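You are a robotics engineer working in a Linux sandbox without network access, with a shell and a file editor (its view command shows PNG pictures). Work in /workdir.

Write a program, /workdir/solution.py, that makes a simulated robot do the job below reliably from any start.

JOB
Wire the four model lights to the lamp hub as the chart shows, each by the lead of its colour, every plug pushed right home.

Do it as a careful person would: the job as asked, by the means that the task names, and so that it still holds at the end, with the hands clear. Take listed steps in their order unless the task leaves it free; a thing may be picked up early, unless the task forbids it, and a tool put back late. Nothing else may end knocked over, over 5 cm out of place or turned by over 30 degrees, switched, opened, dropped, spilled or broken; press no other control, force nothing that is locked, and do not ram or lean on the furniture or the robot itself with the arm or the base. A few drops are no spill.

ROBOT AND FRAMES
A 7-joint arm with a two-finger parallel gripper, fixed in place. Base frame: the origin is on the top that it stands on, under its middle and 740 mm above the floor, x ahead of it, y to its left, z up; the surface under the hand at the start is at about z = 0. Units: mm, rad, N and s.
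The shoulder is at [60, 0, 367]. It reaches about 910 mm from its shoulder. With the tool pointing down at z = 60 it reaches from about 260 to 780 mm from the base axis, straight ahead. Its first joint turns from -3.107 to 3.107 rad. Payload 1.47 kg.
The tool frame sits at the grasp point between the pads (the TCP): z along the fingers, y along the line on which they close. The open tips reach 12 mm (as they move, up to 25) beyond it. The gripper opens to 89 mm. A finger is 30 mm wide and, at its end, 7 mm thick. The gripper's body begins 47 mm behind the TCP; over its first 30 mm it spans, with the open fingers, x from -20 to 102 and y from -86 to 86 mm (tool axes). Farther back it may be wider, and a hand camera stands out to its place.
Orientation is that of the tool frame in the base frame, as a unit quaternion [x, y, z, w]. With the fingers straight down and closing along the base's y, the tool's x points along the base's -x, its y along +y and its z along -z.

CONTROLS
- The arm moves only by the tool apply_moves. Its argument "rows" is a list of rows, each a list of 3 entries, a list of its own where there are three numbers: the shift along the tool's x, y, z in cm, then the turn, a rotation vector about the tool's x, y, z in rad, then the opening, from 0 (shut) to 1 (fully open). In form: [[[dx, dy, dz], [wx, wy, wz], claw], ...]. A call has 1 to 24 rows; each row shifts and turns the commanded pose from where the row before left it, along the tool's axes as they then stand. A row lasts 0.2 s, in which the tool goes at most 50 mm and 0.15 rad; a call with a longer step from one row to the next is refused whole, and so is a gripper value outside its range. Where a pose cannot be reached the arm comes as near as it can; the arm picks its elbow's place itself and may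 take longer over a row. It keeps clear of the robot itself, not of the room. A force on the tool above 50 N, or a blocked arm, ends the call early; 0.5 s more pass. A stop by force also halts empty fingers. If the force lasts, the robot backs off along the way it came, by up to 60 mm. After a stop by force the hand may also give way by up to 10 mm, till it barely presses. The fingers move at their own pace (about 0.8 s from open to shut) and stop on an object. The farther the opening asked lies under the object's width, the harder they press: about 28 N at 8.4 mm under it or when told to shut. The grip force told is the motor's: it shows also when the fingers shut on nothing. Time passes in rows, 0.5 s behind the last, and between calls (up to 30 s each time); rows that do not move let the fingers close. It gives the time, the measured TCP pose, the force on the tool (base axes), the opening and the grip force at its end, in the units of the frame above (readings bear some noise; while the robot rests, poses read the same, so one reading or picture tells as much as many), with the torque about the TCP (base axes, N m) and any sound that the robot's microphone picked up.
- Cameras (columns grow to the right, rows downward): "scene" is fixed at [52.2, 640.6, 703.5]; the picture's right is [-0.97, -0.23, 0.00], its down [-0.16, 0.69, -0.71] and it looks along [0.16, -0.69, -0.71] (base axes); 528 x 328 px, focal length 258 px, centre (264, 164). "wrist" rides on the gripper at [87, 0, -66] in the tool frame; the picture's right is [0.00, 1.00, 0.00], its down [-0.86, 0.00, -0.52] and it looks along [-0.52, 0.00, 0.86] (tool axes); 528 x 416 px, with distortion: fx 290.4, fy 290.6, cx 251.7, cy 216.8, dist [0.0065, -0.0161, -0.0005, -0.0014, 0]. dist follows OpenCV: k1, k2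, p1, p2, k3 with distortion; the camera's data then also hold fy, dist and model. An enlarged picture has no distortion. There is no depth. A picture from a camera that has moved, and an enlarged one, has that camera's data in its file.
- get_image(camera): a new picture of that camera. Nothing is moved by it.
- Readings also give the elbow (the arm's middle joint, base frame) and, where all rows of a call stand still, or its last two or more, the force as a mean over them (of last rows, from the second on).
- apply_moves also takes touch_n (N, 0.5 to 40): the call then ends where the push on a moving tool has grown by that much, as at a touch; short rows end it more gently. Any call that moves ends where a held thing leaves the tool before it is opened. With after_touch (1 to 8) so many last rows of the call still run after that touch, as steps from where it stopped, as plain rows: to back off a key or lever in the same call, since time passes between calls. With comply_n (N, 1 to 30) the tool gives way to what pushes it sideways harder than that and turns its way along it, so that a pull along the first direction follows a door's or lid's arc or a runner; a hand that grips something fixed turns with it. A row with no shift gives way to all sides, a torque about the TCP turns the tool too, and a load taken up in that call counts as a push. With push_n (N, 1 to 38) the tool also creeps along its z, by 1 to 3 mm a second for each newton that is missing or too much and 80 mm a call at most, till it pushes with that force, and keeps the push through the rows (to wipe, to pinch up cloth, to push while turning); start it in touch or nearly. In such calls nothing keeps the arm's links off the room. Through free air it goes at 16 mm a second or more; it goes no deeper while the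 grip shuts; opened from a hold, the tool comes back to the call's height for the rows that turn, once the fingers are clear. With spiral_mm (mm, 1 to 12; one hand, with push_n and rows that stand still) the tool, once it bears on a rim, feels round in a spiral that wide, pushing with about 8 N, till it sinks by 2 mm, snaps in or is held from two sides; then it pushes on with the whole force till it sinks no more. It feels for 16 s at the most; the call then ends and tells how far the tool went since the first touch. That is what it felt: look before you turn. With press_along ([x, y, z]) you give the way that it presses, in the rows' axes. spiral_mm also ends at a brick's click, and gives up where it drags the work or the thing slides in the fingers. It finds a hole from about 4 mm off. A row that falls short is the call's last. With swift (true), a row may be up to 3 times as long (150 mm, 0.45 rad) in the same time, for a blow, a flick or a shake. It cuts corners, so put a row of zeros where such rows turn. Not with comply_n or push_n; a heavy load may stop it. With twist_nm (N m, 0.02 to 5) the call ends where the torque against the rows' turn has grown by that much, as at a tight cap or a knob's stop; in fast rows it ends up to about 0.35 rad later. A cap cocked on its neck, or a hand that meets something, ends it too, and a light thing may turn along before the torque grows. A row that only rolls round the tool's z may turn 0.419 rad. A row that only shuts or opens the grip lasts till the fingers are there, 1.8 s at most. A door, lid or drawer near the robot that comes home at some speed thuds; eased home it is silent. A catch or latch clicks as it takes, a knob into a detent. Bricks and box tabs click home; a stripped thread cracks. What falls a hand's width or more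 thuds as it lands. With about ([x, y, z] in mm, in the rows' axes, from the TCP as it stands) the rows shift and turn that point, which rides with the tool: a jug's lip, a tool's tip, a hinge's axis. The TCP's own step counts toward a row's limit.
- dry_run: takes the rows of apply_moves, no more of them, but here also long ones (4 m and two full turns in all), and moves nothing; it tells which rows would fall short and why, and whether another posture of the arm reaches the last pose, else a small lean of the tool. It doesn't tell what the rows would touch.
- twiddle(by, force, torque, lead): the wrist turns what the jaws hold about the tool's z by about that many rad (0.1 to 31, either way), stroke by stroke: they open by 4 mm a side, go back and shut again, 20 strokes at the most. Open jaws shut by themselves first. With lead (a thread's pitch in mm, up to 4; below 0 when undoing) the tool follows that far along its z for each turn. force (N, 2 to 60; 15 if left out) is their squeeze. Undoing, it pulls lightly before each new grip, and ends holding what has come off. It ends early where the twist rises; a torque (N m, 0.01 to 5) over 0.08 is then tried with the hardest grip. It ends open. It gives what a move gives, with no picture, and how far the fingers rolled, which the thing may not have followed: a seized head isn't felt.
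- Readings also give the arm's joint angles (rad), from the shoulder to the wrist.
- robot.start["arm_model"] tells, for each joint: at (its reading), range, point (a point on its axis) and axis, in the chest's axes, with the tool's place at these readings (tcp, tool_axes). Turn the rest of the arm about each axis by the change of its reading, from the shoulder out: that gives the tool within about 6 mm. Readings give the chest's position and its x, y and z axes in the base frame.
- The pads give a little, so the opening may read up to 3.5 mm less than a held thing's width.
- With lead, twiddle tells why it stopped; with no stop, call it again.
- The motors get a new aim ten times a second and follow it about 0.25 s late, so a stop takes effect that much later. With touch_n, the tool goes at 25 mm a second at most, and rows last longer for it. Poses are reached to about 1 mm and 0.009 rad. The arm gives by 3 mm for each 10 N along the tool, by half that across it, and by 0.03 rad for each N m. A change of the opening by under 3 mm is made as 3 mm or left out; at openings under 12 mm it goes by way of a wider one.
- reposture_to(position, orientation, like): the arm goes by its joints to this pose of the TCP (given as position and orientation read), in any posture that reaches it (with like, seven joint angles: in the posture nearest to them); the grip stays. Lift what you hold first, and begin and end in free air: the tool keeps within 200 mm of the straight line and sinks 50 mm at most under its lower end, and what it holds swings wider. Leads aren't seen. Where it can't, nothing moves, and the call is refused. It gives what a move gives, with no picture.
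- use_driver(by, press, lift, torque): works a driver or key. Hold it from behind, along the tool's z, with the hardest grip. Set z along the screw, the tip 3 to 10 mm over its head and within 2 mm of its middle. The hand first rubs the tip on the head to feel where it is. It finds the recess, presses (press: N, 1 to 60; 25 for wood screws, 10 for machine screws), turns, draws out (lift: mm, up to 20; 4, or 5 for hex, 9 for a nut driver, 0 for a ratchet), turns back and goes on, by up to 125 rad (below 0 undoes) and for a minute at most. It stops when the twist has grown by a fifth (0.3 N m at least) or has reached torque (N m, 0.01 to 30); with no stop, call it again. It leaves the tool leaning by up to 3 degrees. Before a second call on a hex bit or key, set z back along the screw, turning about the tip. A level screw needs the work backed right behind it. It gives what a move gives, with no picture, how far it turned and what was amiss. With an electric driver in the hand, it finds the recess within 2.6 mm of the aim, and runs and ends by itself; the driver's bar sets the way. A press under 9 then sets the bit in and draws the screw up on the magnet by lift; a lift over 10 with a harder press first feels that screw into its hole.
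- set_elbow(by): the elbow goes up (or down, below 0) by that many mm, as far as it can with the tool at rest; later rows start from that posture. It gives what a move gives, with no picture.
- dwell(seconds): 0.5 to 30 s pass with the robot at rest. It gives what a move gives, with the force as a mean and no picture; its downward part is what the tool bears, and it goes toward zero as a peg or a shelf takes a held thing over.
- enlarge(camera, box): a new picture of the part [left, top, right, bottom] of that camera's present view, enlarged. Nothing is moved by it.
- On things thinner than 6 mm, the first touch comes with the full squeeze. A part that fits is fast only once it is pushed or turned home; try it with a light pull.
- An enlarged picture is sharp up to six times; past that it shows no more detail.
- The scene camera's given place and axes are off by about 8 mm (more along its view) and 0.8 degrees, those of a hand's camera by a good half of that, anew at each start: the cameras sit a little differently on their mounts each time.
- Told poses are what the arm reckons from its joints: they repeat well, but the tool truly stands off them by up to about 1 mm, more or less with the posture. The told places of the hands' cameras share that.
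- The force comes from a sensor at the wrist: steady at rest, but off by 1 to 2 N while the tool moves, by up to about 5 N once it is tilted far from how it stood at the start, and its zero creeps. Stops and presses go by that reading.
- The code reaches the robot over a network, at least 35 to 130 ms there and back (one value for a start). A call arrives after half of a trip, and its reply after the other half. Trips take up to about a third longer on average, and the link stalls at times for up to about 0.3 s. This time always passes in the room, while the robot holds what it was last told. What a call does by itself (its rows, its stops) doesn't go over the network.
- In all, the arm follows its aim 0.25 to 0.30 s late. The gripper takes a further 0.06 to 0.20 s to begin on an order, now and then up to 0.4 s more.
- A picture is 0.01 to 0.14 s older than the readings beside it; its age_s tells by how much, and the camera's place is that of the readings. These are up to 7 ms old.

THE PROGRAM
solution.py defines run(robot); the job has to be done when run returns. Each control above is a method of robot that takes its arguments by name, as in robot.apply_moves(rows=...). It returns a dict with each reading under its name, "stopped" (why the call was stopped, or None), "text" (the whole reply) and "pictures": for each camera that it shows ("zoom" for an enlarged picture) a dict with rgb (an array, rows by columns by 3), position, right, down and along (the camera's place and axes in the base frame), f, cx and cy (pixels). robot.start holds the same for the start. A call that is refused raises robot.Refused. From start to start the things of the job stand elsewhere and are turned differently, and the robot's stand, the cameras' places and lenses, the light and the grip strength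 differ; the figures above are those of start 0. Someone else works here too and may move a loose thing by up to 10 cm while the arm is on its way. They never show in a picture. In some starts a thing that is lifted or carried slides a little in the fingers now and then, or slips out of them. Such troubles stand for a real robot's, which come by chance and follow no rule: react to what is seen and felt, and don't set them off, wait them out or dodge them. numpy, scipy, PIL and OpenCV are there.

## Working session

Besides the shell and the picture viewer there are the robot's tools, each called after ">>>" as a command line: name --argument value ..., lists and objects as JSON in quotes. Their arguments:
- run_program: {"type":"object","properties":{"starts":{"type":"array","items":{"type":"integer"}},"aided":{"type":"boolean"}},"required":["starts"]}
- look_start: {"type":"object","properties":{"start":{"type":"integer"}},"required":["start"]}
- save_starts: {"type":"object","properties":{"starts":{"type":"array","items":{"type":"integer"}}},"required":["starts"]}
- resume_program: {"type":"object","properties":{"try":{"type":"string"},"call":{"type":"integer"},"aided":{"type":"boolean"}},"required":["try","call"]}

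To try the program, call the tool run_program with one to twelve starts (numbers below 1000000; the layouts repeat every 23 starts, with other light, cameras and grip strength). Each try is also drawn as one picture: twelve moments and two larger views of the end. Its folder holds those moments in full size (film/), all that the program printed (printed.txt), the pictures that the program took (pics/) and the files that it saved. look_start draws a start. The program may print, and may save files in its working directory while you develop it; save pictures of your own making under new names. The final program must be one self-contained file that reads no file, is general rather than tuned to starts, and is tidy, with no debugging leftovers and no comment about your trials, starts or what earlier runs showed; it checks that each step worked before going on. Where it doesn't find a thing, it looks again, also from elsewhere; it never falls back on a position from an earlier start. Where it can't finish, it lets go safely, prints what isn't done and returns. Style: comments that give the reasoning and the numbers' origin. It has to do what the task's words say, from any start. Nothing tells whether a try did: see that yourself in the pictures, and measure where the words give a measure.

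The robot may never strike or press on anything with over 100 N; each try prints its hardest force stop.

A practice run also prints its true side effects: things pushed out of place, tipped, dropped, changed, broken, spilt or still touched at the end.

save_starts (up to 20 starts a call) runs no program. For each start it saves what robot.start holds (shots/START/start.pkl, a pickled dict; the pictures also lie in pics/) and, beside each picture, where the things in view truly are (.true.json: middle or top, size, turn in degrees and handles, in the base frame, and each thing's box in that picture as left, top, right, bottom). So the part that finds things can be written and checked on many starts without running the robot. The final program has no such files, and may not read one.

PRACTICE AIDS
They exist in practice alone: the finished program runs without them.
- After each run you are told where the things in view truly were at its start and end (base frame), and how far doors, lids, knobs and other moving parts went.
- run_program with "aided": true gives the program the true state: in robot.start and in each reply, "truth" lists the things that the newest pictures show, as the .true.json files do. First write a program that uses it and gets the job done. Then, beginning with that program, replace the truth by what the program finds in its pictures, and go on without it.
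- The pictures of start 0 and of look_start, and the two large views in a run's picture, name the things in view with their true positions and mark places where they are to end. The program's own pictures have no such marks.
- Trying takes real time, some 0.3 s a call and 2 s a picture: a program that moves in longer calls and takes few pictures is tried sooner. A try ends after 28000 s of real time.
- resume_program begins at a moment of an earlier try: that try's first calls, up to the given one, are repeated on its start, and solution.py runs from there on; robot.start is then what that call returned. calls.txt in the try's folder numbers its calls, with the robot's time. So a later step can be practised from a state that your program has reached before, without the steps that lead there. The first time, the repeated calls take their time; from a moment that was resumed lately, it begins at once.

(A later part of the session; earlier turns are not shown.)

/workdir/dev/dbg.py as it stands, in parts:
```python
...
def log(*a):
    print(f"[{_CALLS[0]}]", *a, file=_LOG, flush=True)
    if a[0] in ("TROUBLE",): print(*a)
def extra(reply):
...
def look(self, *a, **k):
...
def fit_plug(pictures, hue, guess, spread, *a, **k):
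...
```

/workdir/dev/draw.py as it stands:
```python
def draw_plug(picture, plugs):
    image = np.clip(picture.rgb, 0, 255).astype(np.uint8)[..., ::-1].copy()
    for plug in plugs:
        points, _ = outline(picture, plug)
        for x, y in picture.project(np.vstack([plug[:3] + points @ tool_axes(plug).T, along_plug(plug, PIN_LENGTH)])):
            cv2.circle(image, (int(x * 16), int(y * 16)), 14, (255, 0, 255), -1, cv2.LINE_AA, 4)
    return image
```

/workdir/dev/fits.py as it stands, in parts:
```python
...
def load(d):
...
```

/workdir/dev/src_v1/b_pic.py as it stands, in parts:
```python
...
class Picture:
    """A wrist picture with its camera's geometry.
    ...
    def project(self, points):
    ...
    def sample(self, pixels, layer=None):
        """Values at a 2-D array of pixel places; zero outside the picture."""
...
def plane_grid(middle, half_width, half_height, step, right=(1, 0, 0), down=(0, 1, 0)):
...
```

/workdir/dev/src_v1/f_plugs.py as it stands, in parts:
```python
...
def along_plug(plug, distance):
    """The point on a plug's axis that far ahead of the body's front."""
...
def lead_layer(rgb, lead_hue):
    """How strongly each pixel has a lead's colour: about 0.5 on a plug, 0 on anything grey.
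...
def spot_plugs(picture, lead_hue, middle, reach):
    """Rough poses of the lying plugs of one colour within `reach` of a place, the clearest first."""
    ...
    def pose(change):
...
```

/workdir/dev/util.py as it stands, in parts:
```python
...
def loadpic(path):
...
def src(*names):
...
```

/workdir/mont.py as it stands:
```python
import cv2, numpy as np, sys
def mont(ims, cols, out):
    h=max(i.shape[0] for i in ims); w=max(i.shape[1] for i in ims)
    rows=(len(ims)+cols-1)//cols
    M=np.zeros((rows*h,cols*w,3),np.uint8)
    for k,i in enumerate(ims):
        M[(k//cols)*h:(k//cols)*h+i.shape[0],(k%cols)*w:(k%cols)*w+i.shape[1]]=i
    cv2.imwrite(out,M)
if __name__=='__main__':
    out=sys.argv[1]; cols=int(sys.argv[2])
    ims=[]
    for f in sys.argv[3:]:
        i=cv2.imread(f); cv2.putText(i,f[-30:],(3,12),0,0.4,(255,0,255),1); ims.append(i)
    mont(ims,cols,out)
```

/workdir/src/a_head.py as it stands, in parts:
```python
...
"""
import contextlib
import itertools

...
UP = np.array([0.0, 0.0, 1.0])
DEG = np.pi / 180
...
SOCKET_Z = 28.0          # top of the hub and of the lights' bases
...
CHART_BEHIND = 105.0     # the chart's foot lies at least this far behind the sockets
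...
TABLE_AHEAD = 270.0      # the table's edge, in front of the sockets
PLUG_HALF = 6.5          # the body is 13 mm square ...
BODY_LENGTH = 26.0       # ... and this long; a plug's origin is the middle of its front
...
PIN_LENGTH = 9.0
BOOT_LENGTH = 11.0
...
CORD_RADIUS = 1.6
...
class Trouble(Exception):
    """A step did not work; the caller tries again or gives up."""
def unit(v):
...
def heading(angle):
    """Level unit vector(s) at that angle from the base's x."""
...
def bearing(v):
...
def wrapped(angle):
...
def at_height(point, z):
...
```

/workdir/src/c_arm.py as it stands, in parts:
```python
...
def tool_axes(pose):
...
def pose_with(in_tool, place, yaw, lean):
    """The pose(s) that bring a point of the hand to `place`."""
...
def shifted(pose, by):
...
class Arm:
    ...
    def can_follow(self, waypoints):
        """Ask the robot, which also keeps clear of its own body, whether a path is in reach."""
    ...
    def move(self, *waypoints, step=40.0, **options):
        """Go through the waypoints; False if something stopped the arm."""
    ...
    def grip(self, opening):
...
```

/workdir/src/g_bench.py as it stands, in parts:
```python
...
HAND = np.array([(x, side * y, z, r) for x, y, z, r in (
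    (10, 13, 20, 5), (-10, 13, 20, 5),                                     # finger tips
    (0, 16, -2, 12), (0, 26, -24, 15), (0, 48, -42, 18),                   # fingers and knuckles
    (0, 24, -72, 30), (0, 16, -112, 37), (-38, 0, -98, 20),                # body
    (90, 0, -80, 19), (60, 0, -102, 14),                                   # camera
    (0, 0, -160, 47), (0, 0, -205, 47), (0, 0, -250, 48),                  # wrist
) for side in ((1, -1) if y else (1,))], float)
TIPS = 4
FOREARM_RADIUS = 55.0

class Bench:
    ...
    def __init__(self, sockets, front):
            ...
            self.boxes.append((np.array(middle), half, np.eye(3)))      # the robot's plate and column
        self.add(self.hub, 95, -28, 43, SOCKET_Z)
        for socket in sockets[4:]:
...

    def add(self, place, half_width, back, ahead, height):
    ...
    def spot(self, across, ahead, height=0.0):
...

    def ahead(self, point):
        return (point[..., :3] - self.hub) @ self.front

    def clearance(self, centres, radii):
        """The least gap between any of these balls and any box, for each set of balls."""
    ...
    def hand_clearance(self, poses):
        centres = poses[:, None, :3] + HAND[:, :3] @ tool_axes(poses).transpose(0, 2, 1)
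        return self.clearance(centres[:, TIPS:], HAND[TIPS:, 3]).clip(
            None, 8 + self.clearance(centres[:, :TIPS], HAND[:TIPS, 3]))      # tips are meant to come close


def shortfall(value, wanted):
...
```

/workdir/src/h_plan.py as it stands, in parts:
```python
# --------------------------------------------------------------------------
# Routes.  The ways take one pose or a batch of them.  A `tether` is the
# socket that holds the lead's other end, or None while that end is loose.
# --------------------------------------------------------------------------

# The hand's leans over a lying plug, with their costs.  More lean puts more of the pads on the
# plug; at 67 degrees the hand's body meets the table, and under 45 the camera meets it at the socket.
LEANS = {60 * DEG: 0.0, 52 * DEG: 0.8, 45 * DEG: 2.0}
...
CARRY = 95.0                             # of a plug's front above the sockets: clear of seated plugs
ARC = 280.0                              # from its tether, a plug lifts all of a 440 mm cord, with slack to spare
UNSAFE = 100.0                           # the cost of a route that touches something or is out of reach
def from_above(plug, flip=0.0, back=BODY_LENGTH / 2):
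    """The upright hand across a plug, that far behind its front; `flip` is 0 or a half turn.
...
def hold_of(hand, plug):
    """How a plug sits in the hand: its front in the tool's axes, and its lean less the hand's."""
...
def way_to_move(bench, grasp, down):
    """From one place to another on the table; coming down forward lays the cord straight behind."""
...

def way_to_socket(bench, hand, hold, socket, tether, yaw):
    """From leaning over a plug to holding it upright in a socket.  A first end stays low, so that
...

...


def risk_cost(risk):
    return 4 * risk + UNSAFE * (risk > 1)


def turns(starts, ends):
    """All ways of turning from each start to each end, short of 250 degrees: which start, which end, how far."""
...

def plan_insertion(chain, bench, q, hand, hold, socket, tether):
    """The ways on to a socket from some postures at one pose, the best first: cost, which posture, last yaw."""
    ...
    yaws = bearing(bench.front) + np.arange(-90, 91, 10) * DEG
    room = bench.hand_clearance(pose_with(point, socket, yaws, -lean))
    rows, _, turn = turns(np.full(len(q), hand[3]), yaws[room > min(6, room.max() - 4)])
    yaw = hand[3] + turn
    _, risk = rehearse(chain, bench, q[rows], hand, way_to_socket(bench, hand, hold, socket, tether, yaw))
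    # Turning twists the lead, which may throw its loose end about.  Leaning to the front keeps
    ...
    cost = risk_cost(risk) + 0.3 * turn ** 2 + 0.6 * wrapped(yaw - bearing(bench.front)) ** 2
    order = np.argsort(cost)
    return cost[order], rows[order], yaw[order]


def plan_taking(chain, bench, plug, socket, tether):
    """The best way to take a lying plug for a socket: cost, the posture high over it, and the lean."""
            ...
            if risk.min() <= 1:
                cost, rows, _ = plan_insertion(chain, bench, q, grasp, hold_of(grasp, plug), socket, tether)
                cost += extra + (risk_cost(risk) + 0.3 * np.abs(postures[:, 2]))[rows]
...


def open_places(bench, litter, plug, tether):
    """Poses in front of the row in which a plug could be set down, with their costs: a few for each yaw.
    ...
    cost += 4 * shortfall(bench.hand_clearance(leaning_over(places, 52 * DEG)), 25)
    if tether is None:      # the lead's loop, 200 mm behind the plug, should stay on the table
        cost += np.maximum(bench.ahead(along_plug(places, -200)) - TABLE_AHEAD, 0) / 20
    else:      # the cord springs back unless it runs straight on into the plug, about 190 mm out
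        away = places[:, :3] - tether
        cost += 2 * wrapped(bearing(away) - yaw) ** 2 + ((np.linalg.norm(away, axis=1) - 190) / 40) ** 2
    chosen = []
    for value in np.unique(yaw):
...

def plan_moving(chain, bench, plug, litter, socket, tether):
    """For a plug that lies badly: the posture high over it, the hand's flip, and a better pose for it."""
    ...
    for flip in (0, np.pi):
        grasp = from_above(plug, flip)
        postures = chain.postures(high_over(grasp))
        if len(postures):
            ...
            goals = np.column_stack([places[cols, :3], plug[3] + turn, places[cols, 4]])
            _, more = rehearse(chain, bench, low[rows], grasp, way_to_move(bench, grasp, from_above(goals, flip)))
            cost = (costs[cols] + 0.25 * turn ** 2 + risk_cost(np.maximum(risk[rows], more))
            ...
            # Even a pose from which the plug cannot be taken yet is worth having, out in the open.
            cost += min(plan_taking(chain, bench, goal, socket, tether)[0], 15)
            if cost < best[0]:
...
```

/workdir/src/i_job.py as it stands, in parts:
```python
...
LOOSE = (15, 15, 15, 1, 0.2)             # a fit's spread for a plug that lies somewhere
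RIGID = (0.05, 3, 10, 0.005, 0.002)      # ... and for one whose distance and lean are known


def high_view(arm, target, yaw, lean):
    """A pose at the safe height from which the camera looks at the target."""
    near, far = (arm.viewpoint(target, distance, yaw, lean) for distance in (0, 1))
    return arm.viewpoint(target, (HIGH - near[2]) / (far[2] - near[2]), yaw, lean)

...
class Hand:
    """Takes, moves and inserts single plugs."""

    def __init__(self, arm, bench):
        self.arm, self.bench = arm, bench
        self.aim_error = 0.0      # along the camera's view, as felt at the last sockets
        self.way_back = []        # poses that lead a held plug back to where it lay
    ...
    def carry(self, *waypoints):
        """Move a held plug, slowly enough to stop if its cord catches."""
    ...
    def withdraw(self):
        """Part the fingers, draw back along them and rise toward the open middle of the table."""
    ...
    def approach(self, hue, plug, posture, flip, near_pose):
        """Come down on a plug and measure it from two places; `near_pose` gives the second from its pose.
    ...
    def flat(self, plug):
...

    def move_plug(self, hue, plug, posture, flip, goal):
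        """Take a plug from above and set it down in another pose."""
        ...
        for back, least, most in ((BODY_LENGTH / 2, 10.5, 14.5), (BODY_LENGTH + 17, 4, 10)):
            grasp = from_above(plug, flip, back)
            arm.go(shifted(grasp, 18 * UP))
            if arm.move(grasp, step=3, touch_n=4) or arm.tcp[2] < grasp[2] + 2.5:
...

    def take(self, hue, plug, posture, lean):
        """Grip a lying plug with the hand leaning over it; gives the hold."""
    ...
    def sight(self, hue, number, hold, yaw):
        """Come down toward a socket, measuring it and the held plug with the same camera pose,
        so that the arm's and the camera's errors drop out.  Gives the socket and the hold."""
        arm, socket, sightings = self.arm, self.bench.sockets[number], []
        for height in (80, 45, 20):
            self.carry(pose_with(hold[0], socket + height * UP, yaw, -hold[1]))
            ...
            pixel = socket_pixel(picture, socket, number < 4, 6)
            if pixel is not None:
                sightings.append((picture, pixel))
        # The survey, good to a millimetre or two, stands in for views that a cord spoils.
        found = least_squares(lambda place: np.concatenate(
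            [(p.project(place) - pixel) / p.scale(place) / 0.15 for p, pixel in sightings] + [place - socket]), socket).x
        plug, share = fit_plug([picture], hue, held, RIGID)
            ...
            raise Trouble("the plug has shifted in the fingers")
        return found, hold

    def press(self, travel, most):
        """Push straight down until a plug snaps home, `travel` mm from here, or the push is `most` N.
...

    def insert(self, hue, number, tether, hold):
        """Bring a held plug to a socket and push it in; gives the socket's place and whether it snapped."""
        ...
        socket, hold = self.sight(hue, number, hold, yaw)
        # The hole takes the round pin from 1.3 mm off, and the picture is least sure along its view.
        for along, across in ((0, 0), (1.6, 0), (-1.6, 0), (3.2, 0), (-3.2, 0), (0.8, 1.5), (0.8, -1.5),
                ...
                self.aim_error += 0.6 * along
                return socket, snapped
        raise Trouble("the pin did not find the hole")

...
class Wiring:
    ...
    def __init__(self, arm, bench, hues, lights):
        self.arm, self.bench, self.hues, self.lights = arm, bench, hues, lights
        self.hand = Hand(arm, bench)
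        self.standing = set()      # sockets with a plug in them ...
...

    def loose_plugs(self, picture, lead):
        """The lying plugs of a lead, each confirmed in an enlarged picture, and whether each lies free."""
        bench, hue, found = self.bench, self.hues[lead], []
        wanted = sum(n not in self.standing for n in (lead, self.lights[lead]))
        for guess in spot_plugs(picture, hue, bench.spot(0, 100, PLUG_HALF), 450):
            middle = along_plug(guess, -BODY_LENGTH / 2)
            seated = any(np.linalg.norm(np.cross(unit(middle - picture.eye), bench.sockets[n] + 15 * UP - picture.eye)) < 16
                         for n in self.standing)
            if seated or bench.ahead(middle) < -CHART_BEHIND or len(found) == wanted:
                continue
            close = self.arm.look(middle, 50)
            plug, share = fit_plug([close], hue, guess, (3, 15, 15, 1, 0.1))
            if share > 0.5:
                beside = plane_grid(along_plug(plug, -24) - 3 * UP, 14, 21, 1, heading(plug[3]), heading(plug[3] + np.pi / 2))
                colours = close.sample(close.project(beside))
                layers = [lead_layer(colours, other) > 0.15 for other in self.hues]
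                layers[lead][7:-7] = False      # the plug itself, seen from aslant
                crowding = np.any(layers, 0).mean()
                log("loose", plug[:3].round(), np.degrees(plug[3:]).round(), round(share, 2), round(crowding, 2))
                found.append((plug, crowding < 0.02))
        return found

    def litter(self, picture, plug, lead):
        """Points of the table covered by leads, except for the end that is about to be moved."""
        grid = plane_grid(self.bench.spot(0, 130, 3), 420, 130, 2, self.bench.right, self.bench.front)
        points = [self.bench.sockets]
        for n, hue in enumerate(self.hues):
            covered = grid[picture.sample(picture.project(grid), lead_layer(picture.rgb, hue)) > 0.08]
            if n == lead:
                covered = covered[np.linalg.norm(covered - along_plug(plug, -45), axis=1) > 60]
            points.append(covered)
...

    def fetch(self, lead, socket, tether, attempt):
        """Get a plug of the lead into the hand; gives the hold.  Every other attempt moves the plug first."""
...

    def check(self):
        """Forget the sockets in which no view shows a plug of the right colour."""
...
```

View /workdir/v/b.png

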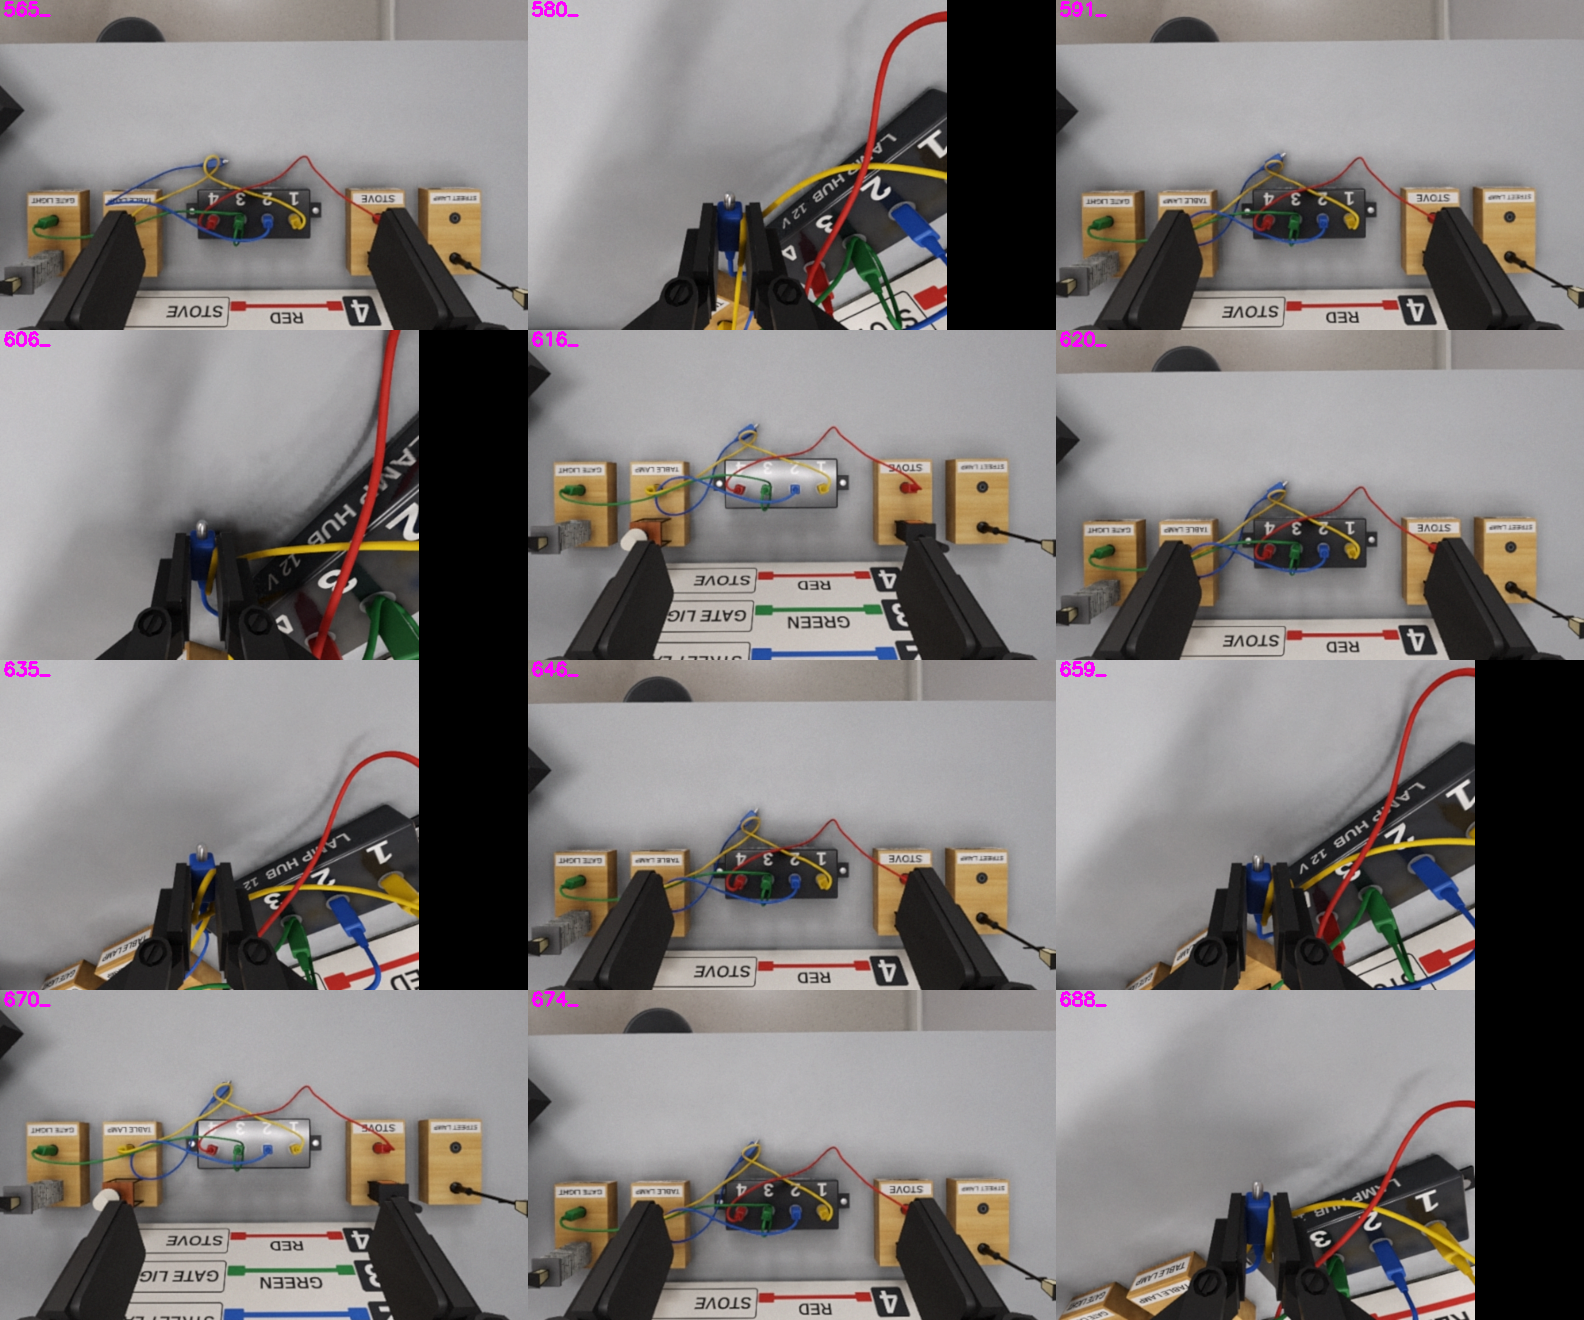

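View /workdir/v/a.png

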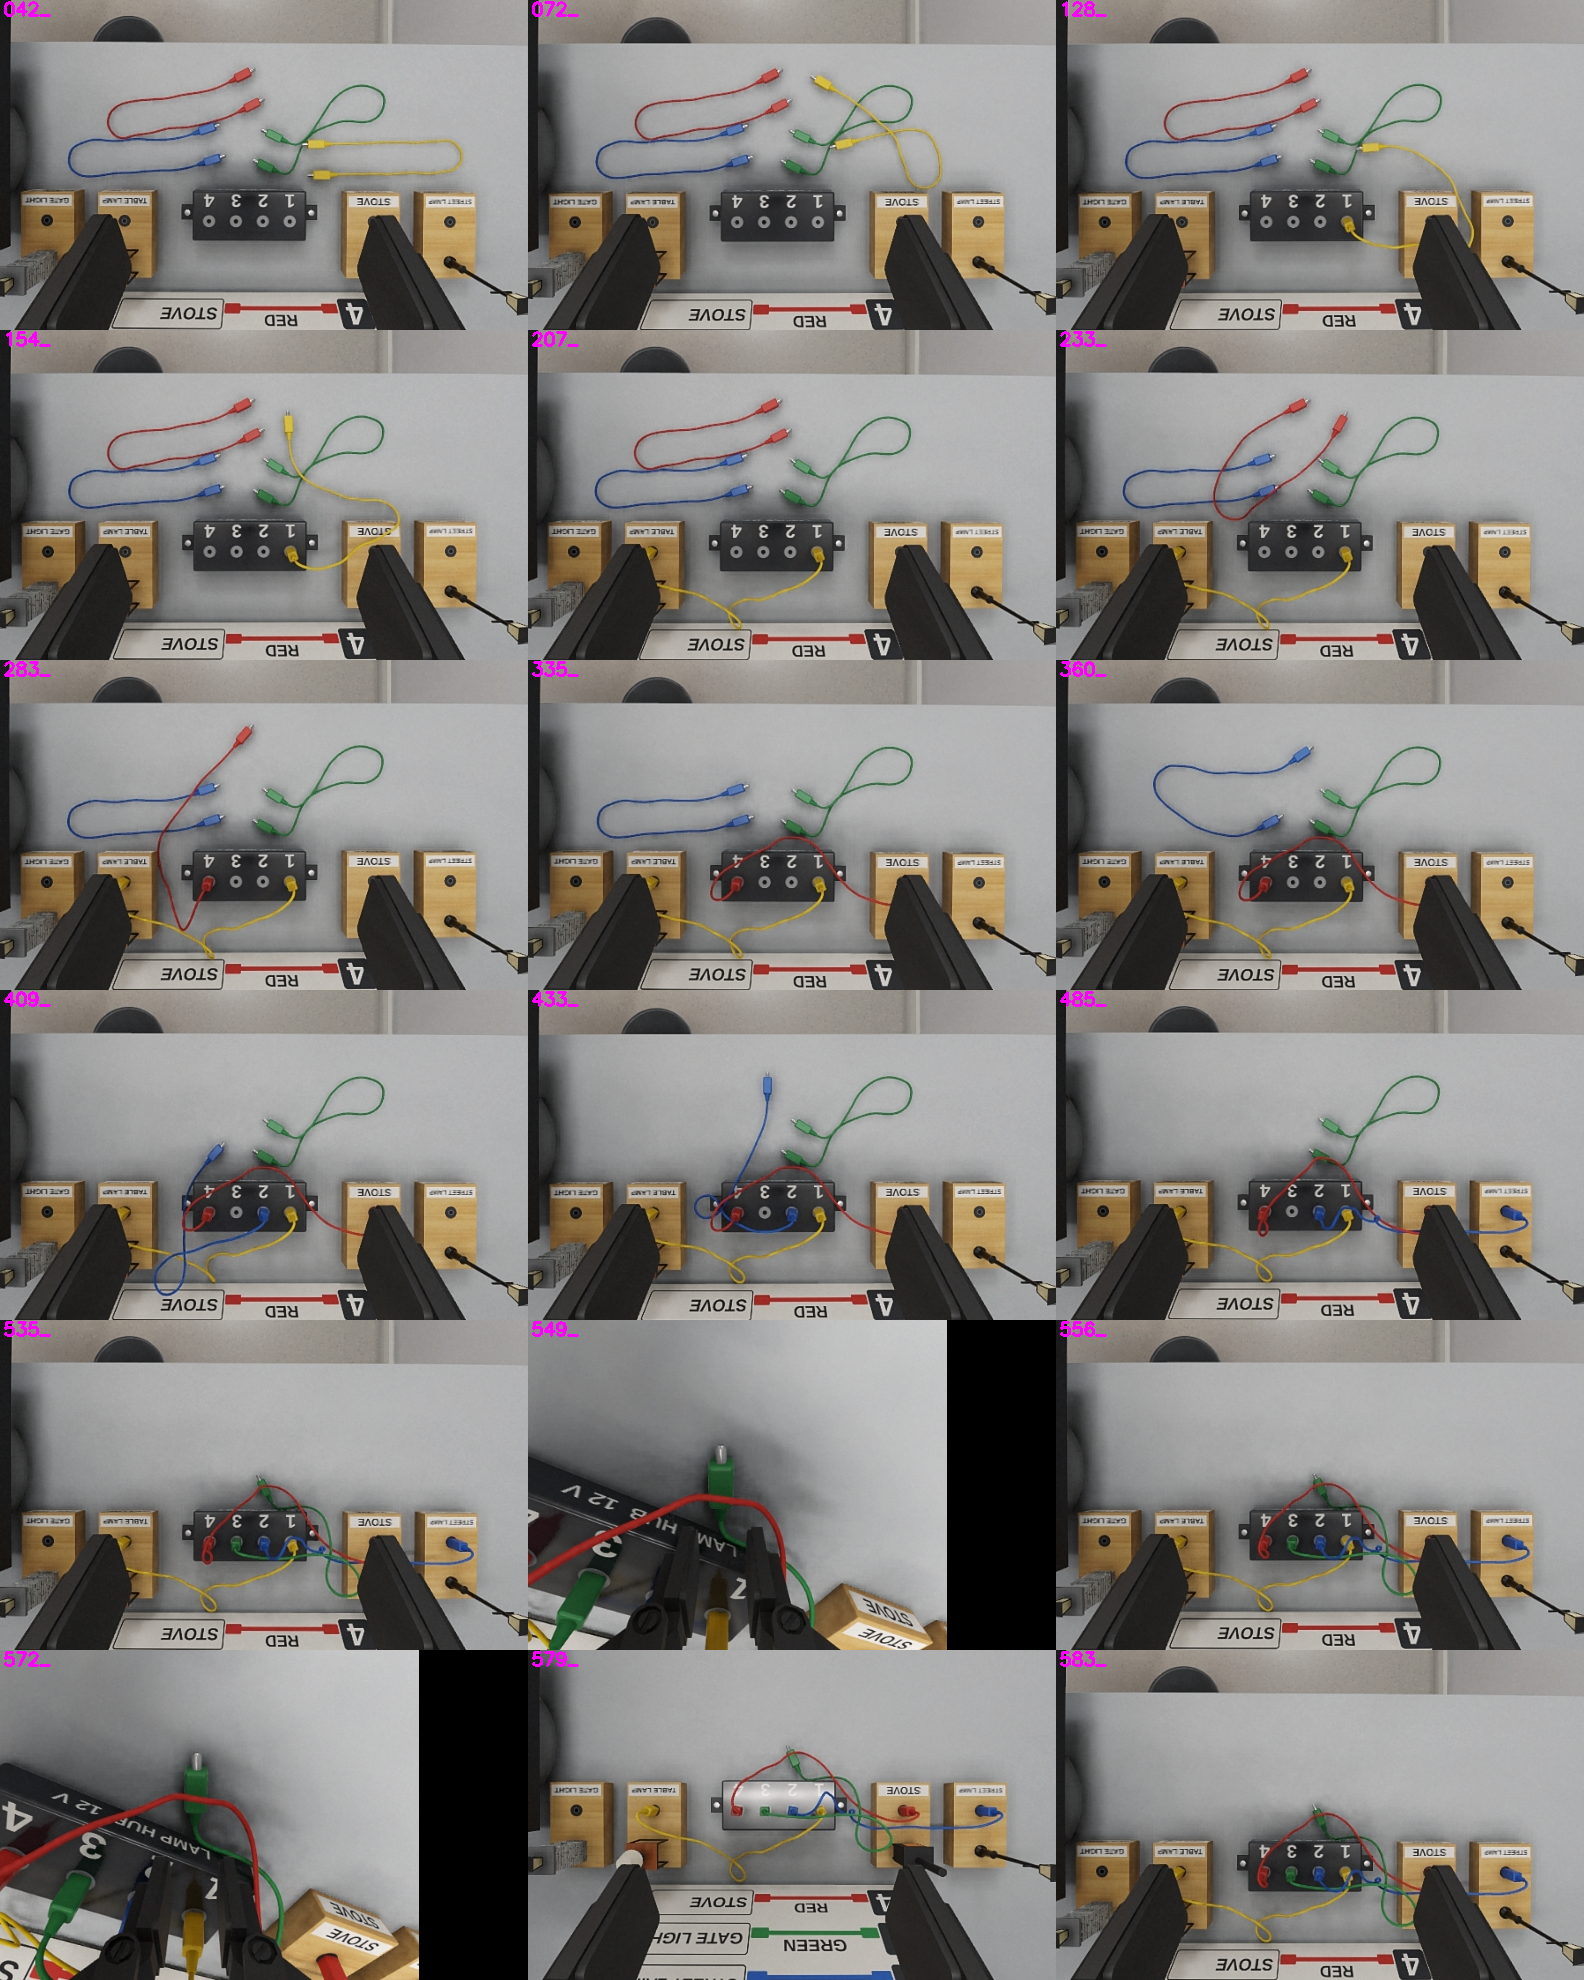

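```bash
cd /workdir && cat dev/fits.py; cat > dev/t20.py <<'E'
from util import *
import pickle
globals().update(src('abcdefgh'))
ims=[]
for d in sorted(glob.glob('runs/02[01]_*')):
    mount,gains,sockets,front,hues,lights=pickle.load(open(d+'/cal.pkl','rb'))
    f=open(d+'/fits.pkl','rb'); F=[]
    try:
        while 1: F.append(pickle.load(f))
    except EOFError: pass
    files=sorted([p for p in glob.glob(d+'/pics/*.png') if ('wrist' in p or 'zoom' in p) and not os.path.basename(p).startswith('000')],key=lambda p:int(os.path.basename(p).split('_')[0]))
    seen=set()
    for r in F:
        if r['who']!='sight' or r['call'] in seen: continue
        seen.add(r['call'])
        n=r['pics'][0]; held=r['guess']
        k=np.linalg.norm(sockets[:,:2]-held[:2],axis=1).argmin(); s=sockets[k]
        out=[]
        for m in (n-2,n-1,n):
            p=Picture(loadpic(files[m]),mount,gains)
            g=plane_grid(s+1.5*UP,8,8,1)
            col=p.sample(p.project(g))
            out.append([round(float((lead_layer(col,h)>0.2).mean()),2) for h in hues])
        own=int(np.argmin([abs(h-r['hue']) for h in hues]))
        print(d[5:],r['call'],k,'own',own,[o[own] for o in out],'other',[round(sum(o)-o[own],2) for o in out])
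E
python3 dev/t20.py
```

```text
# fits.py run call... : draws the last fit at or before each call
from util import *
import pickle
G=src('abcdef'); globals().update(G)
def load(d):
    cal=pickle.load(open(d+'/cal.pkl','rb')); F=[]; f=open(d+'/fits.pkl','rb')
    while True:
        try: F.append(pickle.load(f))
        except EOFError: break
    files=[p for p in sorted(glob.glob(d+'/pics/*.png'),key=lambda p:int(os.path.basename(p).split('_')[0])) if not os.path.basename(p).startswith('000')]
    return cal,F,lambda n:Picture(loadpic(files[n]),cal[0],cal[1])
if __name__=='__main__':
  ims=[]
  for a in sys.argv[1:]:
    if '_' in a: cal,F,P=load('runs/'+a); name=a; continue
    c=max(f['call'] for f in F if f['call']<=int(a)); f=max([f for f in F if f['call']==c],key=lambda f:f['result'][1])
    im=draw_plug(P(f['pics'][-1]),[f['result'][0]]); cv2.putText(im,f"{name} {c} {f['who']} {f['result'][1]:.2f}",(5,20),0,.7,(255,0,255),2); ims.append(cv2.resize(im,None,fx=.7,fy=.7,interpolation=cv2.INTER_AREA))
  mont(ims,4,'v/a.png')
020_start2 85 0 own 0 [0.0, 0.0, 0.0] other [0.0, 0.0, 0.0]
020_start2 135 1 own 1 [0.0, 0.0, 0.0] other [0.0, 0.0, 0.0]
020_start2 214 2 own 2 [0.0, 0.0, 0.0] other [0.0, 0.0, 0.0]
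020_start2 264 3 own 3 [0.0, 0.0, 0.0] other [0.0, 0.17, 0.48]
020_start2 334 6 own 0 [0.0, 0.0, 0.0] other [0.0, 0.01, 0.0]
020_start2 381 5 own 3 [0.09, 0.1, 0.0] other [0.0, 0.0, 0.0]
020_start2 444 4 own 1 [0.0, 0.0, 0.0] other [0.0, 0.0, 0.0]
020_start3 85 0 own 0 [0.0, 0.0, 0.0] other [0.0, 0.0, 0.0]
020_start3 134 1 own 1 [0.0, 0.0, 0.0] other [0.0, 0.0, 0.0]
020_start3 206 2 own 2 [0.0, 0.0, 0.0] other [0.0, 0.0, 0.0]
020_start3 277 3 own 3 [0.0, 0.0, 0.0] other [0.0, 0.0, 0.0]
020_start3 348 6 own 0 [0.0, 0.0, 0.0] other [0.29, 0.29, 0.27]
020_start3 395 5 own 3 [0.0, 0.01, 0.0] other [0.0, 0.0, 0.0]
021_start2 85 0 own 0 [0.0, 0.0, 0.0] other [0.0, 0.0, 0.0]
021_start2 163 6 own 0 [0.0, 0.0, 0.0] other [0.0, 0.05, 0.0]
021_start2 212 3 own 3 [0.0, 0.0, 0.0] other [0.0, 0.0, 0.0]
021_start2 298 5 own 3 [0.01, 0.1, 0.04] other [0.0, 0.0, 0.0]
021_start2 373 2 own 2 [0.24, 0.27, 0.25] other [0.07, 0.27, 0.38]
021_start2 461 7 own 2 [0.0, 0.0, 0.0] other [0.0, 0.0, 0.0]
021_start2 508 1 own 1 [0.0, 0.0, 0.0] other [0.0, 0.0, 0.59]
021_start2 578 4 own 1 [0.0, 0.0, 0.0] other [0.0, 0.0, 0.0]
021_start3 85 0 own 0 [0.0, 0.0, 0.0] other [0.0, 0.0, 0.0]
021_start3 174 6 own 0 [0.0, 0.0, 0.0] other [0.0, 0.0, 0.0]
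021_start3 245 3 own 3 [0.0, 0.0, 0.0] other [0.0, 0.0, 0.28]
021_start3 316 5 own 3 [0.0, 0.0, 0.0] other [0.0, 0.0, 0.0]
021_start3 393 2 own 2 [0.16, 0.31, 0.29] other [0.0, 0.0, 0.0]
021_start3 443 7 own 2 [0.0, 0.0, 0.0] other [0.0, 0.0, 0.0]
021_start3 490 1 own 1 [0.0, 0.0, 0.0] other [0.35, 0.0, 0.0]
021_start4 85 0 own 0 [0.0, 0.0, 0.0] other [0.0, 0.0, 0.0]
021_start4 154 6 own 0 [0.0, 0.0, 0.0] other [0.0, 0.0, 0.0]
021_start4 225 3 own 3 [0.0, 0.0, 0.0] other [0.0, 0.0, 0.0]
021_start4 271 5 own 3 [0.02, 0.09, 0.0] other [0.0, 0.0, 0.0]
021_start4 344 1 own 1 [0.0, 0.0, 0.0] other [0.0, 0.0, 0.0]
021_start4 412 4 own 1 [0.0, 0.0, 0.0] other [0.0, 0.0, 0.0]
021_start4 463 2 own 2 [0.0, 0.0, 0.0] other [0.0, 0.0, 0.0]
```

```bash
cd /workdir && cp -r src dev/src_v2 && python3 - <<'E'
import re
def sub(path, old, new, count=1):
    s=open(path).read()
    assert old in s, (path, old[:60])
    open(path,'w').write(s.replace(old,new,count))

sub('src/a_head.py','import contextlib\n','import collections\nimport contextlib\n')

g='src/g_bench.py'
sub(g,'''    (10, 13, 20, 5), (-10, 13, 20, 5),                                     # finger tips
    (0, 16, -2, 12), (0, 26, -24, 15), (0, 48, -42, 18),                   # fingers and knuckles
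''','''    (11, 16, 21, 4.5), (-11, 16, 21, 4.5), (9, 18.5, 2, 6.5), (-9, 18.5, 2, 6.5),      # fingers
    (0, 26, -24, 15), (0, 48, -42, 18),                                    # knuckles
''')
sub(g,'TIPS = 4\n','FINGERS = 8\n')
sub(g,'''        return self.clearance(centres[:, TIPS:], HAND[TIPS:, 3]).clip(
            None, 8 + self.clearance(centres[:, :TIPS], HAND[:TIPS, 3]))      # tips are meant to come close
''','''        return self.clearance(centres[:, FINGERS:], HAND[FINGERS:, 3]).clip(
            None, 3 * self.clearance(centres[:, :FINGERS], HAND[:FINGERS, 3]))      # these are meant to come close
''')
sub(g,'self.add(self.hub, 95, -28, 43, SOCKET_Z)','self.add(self.hub, 85, -29, 45, SOCKET_Z)')
sub(g,'''    def ahead(self, point):''','''    def across(self, point):
        return (point[..., :3] - self.hub) @ self.right

    def ahead(self, point):''')

h='src/h_plan.py'
sub(h,'''# Routes.  The ways take one pose or a batch of them.  A `tether` is the
# socket that holds the lead's other end, or None while that end is loose.
# --------------------------------------------------------------------------
''','''# Routes.  The ways take one pose or a batch of them.
# --------------------------------------------------------------------------

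# The socket that a plug is meant for, where its lead's other end is, and whether that end is plugged in.
Errand = collections.namedtuple("Errand", "socket other tied")
''')
s=open(h).read()
a=s.index('def way_to_socket'); b=s.index('def risk_cost')
s=s[:a]+'''def way_to_socket(bench, hand, hold, errand, yaw):
    """From leaning over a plug to holding it upright in a socket.  A first end stays low, so that the
    other is only dragged.  A second end goes in an arc, which lifts the cord off the seated plugs, and
    dips behind the hub: the slack then falls to the back, clear of the sockets and the loose leads."""
    def aloft(place):
        rise = ARC ** 2 - np.sum((place - other)[:2] ** 2) if tied else 0
        return at_height(place, socket[2] + np.sqrt(max(rise, CARRY ** 2)))

    (point, lean), (socket, other, tied) = hold, errand
    start = hand[:3] + tool_axes(hand) @ point
    over = socket + CARRY * UP
    if tied:      # the hand keeps between the inner lights' models while it is behind the row
        behind = bench.spot(np.clip(bench.across(socket + other - bench.hub) / 2, -60, 60), -60, 140)
        before = bench.spot(np.clip(bench.across(socket), -110, 110), 20, over[2] + 10)
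        middle = [(aloft(behind), 0), (behind, 0), (before, -lean)]
    else:
        middle = [(aloft((start + socket) / 2 + 30 * bench.front), 0), (over + 60 * bench.front, -lean)]
    return [shifted(hand, 40 * UP), pose_with(point, aloft(start), hand[3], 10 * DEG),
            *(pose_with(point, place, yaw, tilt) for place, tilt in (*middle, (over, -lean), (socket, -lean)))]


'''+s[b:]
s=s.replace('def plan_insertion(chain, bench, q, hand, hold, socket, tether):','def plan_insertion(chain, bench, q, hand, hold, errand):')
s=s.replace('pose_with(point, socket, yaws, -lean))','pose_with(point, errand.socket, yaws, -lean))')
s=s.replace('way_to_socket(bench, hand, hold, socket, tether, yaw))','way_to_socket(bench, hand, hold, errand, yaw))')
s=s.replace('''    order = np.argsort(cost)
''','''    if not errand.tied:      # a cord that trails under the hand would come between the plug and the socket
        cost += 3 * shortfall(np.abs(wrapped(yaw - bearing(errand.other - errand.socket))), 55 * DEG)
    order = np.argsort(cost)
''')
s=s.replace('def plan_taking(chain, bench, plug, socket, tether):','def plan_taking(chain, bench, plug, errand):')
s=s.replace('hold_of(grasp, plug), socket, tether)','hold_of(grasp, plug), errand)')
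s=s.replace('def open_places(bench, litter, plug, tether):','def open_places(bench, litter, plug, errand):')
s=s.replace('''    if tether is None:      # the lead's loop, 200 mm behind the plug, should stay on the table
        cost += np.maximum(bench.ahead(along_plug(places, -200)) - TABLE_AHEAD, 0) / 20
    else:      # the cord springs back unless it runs straight on into the plug, about 190 mm out
        away = places[:, :3] - tether
        cost += 2 * wrapped(bearing(away) - yaw) ** 2 + ((np.linalg.norm(away, axis=1) - 190) / 40) ** 2
''','''    if errand.tied:      # the cord springs back unless it runs straight on into the plug, about 190 mm out
        away = places[:, :3] - errand.other
        cost += 2 * wrapped(bearing(away) - yaw) ** 2 + ((np.linalg.norm(away, axis=1) - 190) / 40) ** 2
    else:      # the lead's loop, 200 mm behind the plug, should stay on the table
        cost += np.maximum(bench.ahead(along_plug(places, -200)) - TABLE_AHEAD, 0) / 20
''')
s=s.replace('def plan_moving(chain, bench, plug, litter, socket, tether):','def plan_moving(chain, bench, plug, back, litter, errand):')
s=s.replace('open_places(bench, litter, plug, tether)','open_places(bench, litter, plug, errand)')
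s=s.replace('grasp = from_above(plug, flip)\n','grasp = from_above(plug, flip, back)\n')
s=s.replace('way_to_move(bench, grasp, from_above(goals, flip)))','way_to_move(bench, grasp, from_above(goals, flip, back)))')
s=s.replace('plan_taking(chain, bench, goal, socket, tether)','plan_taking(chain, bench, goal, errand)')
open(h,'w').write(s)

j='src/i_job.py'
s=open(j).read()
a=s.index('    def move_plug('); b=s.index('    def take(')
s=s[:a]+'''    def move_plug(self, hue, plug, back, posture, flip, goal):
        """Take a plug from above, that far behind its front, and set it down in another pose."""
        arm = self.arm
        plug, share = self.approach(hue, plug, posture, flip, lambda p: shifted(from_above(p, flip), 70 * UP))
        if share < 0.25 or not -5 < plug[2] < 80:
            raise Trouble("the plug is not clearly seen")
        grasp = from_above(self.flat(plug) if self.lies_flat(plug, 5) else plug, flip, back)
        arm.move(shifted(grasp, 40 * UP), shifted(grasp, 15 * UP), step=8, touch_n=4)
        if arm.reply["stopped"] or not arm.move(grasp, step=3, touch_n=4) and arm.tcp[2] > grasp[2] + 3:
            raise Trouble("a finger came down on something")
        arm.grip(0)
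        self.way_back = [arm.pose]
        if not 4 < arm.width < 14.5:      # the pin, the boot or the body, and no cord beside it
            raise Trouble(f"the fingers shut to {arm.width:.1f} mm, not on a plug")
        down = from_above(goal, flip, back)
        self.carry(*way_to_move(self.bench, arm.pose, down))
        self.way_back = [down]
        arm.move(shifted(down, -3 * UP), step=2, touch_n=2)
        self.withdraw()

'''+s[b:]

s=s.replace('''        so that the arm's and the camera's errors drop out.  Gives the socket and the hold."""
        arm, socket, sightings = self.arm, self.bench.sockets[number], []
''','''        so that the arm's and the camera's errors drop out.  Gives the socket, the hold, and the
        hues of the cords that lie on the socket; those that only pass in front of it shift with the view."""
        arm, socket, sightings, covers = self.arm, self.bench.sockets[number], [], []
''')
s=s.replace('''            if pixel is not None:
                sightings.append((picture, pixel))
''','''            if pixel is not None:
                sightings.append((picture, pixel))
            colours = picture.sample(picture.project(plane_grid(socket + CORD_RADIUS * UP, 8, 8, 1)))
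            covers.append([np.mean(lead_layer(colours, other) > 0.2) for other in self.hues])
''')
s=s.replace('''        return found, hold

''','''        log("covers", np.array(covers).T.round(2).tolist()) if np.max(covers) > 0.05 else None
        return found, hold, [other for other, cover in zip(self.hues, np.min(covers[1:], 0)) if cover > 0.1]

    def sweep(self, socket, hold, yaw, way):
        """Brush a cord off a socket with the pin, toward the back or (`way` 1) the front."""
        low = socket + (PIN_LENGTH + 1.5) * UP
        first, last = (low + reach * self.bench.front for reach in (25, -12)[::-way])
        self.carry(*(pose_with(hold[0], place, yaw, -hold[1])
                     for place in (socket + 60 * UP, first + 50 * UP, first, last, last + 50 * UP)))

''')
s=s.replace('''    def __init__(self, arm, bench):
        self.arm, self.bench = arm, bench
''','''    def __init__(self, arm, bench, hues):
        self.arm, self.bench, self.hues = arm, bench, hues
''')
s=s.replace('Hand(arm, bench)','Hand(arm, bench, hues)')
a=s.index('    def insert('); b=s.index('        # The hole takes the round pin')
s=s[:a]+'''    def bring(self, hue, number, errand, hold):
        """Bring a held plug over a socket on which no cord lies; gives the socket, the hold and the yaw."""
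        arm, bench = self.arm, self.bench
        costs, _, yaws = plan_insertion(arm.chain, bench, arm.joints[None], arm.pose, hold, errand)
        yaws = yaws[costs < UNSAFE]
        for yaw in yaws[:6]:
            way = way_to_socket(bench, arm.pose, hold, errand, yaw)
            if arm.can_follow(way):
                break
            log("dry run refused", np.degrees(yaw).round())
        else:
            raise Trouble("no safe way to the socket was found")
        log("insert", costs[0].round(2), np.degrees([arm.yaw, yaw, bearing(errand.other - errand.socket)]).round())
        self.carry(*way[:-1])
        for way in (-1, 1, -1, 1):
            socket, hold, cords = self.sight(hue, number, hold, yaw)
            if not cords:
                return socket, hold, yaw
            # The plug's own cord hangs down behind it, and swings aside when the hand turns.
            yaws = [other for other in yaws if 25 * DEG < abs(other - yaw) < np.pi]
            if cords == [hue] and yaws:
                self.carry(pose_with(hold[0], socket + CARRY * UP, yaw, -hold[1]))
                yaw = yaws[0]
            else:
                self.sweep(socket, hold, yaw, way)
            log("CORD", cords, np.degrees(yaw).round())
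        raise Trouble("a cord lies on the socket")

    def insert(self, socket, hold, yaw):
        """Push a held plug into the socket under it; gives whether it snapped."""
        arm = self.arm
'''+s[b:]
s=s.replace('''                return socket, snapped
''','''                return snapped
''')

a=s.index('    def loose_plugs('); b=s.index('    def litter(')
s=s[:a]+'''    def loose_plugs(self, picture, lead):
        """The lying plugs of a lead, each confirmed in an enlarged picture."""
        bench, hue, found = self.bench, self.hues[lead], []
        wanted = sum(n not in self.standing for n in (lead, self.lights[lead]))
        for guess in spot_plugs(picture, hue, bench.spot(0, 100, PLUG_HALF), 450):
            middle = along_plug(guess, -BODY_LENGTH / 2)
            seated = any(np.linalg.norm(np.cross(unit(middle - picture.eye), bench.sockets[n] + 15 * UP - picture.eye)) < 16
                         for n in self.standing)
            if seated or bench.ahead(middle) < -CHART_BEHIND or len(found) == wanted:
                continue
            close = self.arm.look(middle, 55)
            plug, share = fit_plug([close], hue, guess, (3, 15, 15, 1, 0.1))
            if share > 0.5:
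                crowding = np.array([self.crowding(close, plug, lead, back) for back in GRIPS])
                room = np.array([bench.hand_clearance(from_above(plug, 0, back)[None])[0] for back in GRIPS])
                costs = list(GRIPS.values()) + 20 * crowding + risk_cost(shortfall(room, 8))
                grips = [back for cost, back in sorted(zip(costs, GRIPS)) if cost < UNSAFE]
                found.append(Loose(plug, self.crowding(close, plug, lead, 24) < 0.02, grips))
                log("loose", plug[:3].round(), np.degrees(plug[3:]).round(), round(share, 2), found[-1].free, costs.round(1))
        return found

    def crowding(self, picture, plug, lead, back):
        """The share of the fingers' place, that far behind a plug's front, on which other things of a lead lie."""
        place = plane_grid(along_plug(plug, -back) - 3 * UP, 16, 21, 1, heading(plug[3]), heading(plug[3] + np.pi / 2))
        colours = picture.sample(picture.project(place))
        layers = [lead_layer(colours, hue) > 0.15 for hue in self.hues]
        layers[lead][7:-7] = False      # the plug itself, seen from aslant
        return np.any(layers, 0).mean()

'''+s[b:]
a=s.index('    def fetch('); b=s.index('    def check(')
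s=s[:a]+'''    def fetch(self, lead, number, attempt):
        """Get a plug of the lead into the hand; gives the errand and the hold.
        Every other attempt moves the plug first, each time by another grip."""
        chain, bench, hand, hue = self.arm.chain, self.bench, self.hand, self.hues[lead]
        tether = [bench.sockets[n] for n in (lead, self.lights[lead]) if n in self.standing]
        for moves in range(4):
            for picture in self.views(110):
                found = self.loose_plugs(picture, lead)
                if found:
                    break
            else:
                raise Trouble("no loose plug of the lead is in view")
            # The end near the row goes first: left for later, the cord would push it against the hub.
            found.sort(key=lambda loose: bench.ahead(loose.plug) + 100 * (not loose.free) + 1000 * (not loose.grips))
            if attempt // 2 % 2:
                found.reverse()
            errands = [Errand(bench.sockets[number], (tether or [loose.plug[:3]])[0], bool(tether)) for loose in found[::-1]]
            plans = [(*plan_taking(chain, bench, hand.flat(loose.plug), errand), loose.plug, errand)
                     for loose, errand in zip(found[:moves + 1], errands) if loose.free or moves > 1]
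            cost, posture, lean, plug, errand = min(plans, key=lambda plan: plan[0], default=(UNSAFE,) * 5)
            log("plan", np.array([p[0] for p in plans]).round(1), round(lean / DEG) if cost < UNSAFE else None)
            if cost < 6 + 2 * moves and (moves or attempt % 2 == 0):
                return errand, hand.take(hue, hand.flat(plug), posture, lean)
            plug, _, grips = found[0]
            if not grips:
                raise Trouble("the fingers have no room beside the plug")
            back = grips[attempt // 2 % len(grips)]
            hand.move_plug(hue, plug, back, *plan_moving(chain, bench, plug, back, self.litter(picture, plug, lead), errands[0]))
        raise Trouble("the plug does not stay where the hand can lean over it")

    def plug_in(self, lead, number, attempt):
        hand, hue = self.hand, self.hues[lead]
        socket, hold, yaw = hand.bring(hue, number, *self.fetch(lead, number, attempt))
        snapped = hand.insert(socket, hold, yaw)
        self.standing.add(number)
        self.bench.add(socket, 8, -8, 8, SOCKET_Z + BODY_LENGTH + BOOT_LENGTH)
        hand.see_home(hue, socket, snapped)
        self.home.add(number)
        hand.withdraw()

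'''+s[b:]
s=s.replace('''RIGID = (0.05, 3, 10, 0.005, 0.002)      # ... and for one whose distance and lean are known
''','''RIGID = (0.05, 3, 10, 0.005, 0.002)      # ... and for one whose distance and lean are known
# Places for a grip from above, behind the plug's front, with their costs: from the whole body to the boot or pin alone.
GRIPS = {13: 0.0, 3: 0.3, 24: 0.3, -7: 0.8, 34: 0.8, 43: 1.8, -17: 2.2}

# A plug on the table: its pose, whether the hand can lean over it untouched, and its grips from above, the best first.
Loose = collections.namedtuple("Loose", "plug free grips")
''')
open(j,'w').write(s)
E
sed -i 's/if a\[0\] in ("TROUBLE",): print(\*a)/if a[0] in ("TROUBLE",): print(" ".join(map(str,a))[:90])/' dev/dbg.py
sed -i 's/raise Trouble(f"a move was {self.reply\[.stopped.\]}")/raise Trouble(f"a move was {self.reply['"'"'stopped'"'"'].split('"'"';'"'"')[0]}")/' src/c_arm.py; grep -n "a move was" src/c_arm.py
cat dev/t14.py
```

```text
155:            raise Trouble(f"a move was {self.reply['stopped'].split(';')[0]}")
from util import *
import pickle,time
G=src('abcdefgh'); G['log']=print; globals().update(G)
ch=Chain(pickle.load(open('shots/0/start.pkl','rb')))
def bench(x,y,f):
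    front=heading(f*DEG); right=np.cross(UP,front)
    return Bench(np.array([[x,y,28]+right*a for a in (-60,-20,20,60,-300,-185,185,300)]),front)
from multiprocessing import Pool
def line(a):
    L,n,u,v=a; b=bench(*L); s=''
    if n>3:
        for k in range(4): b.add(b.sockets[k],8,-8,8,65)
    for y in range(-180,180,20):
        c,q,lean=plan_taking(ch,b,np.r_[b.spot(u,v,6.5),bearing(b.front)+y*DEG,LYING],b.sockets[n])
        s+='.' if c>=100 else {60:'6',52:'5',45:'4'}[round(lean/DEG)]
    return s
if __name__=='__main__':
  with Pool(os.cpu_count()) as P:
    for L in ((460,-105,90),(560,-55,90),(472,319,135)):
      for n in (1,4,7):
        print(L,n)
        for v in (90,150,210): print(v,' '.join(P.map(line,[(L,n,u,v) for u in (-150,-50,50,150)])),flush=True)
```

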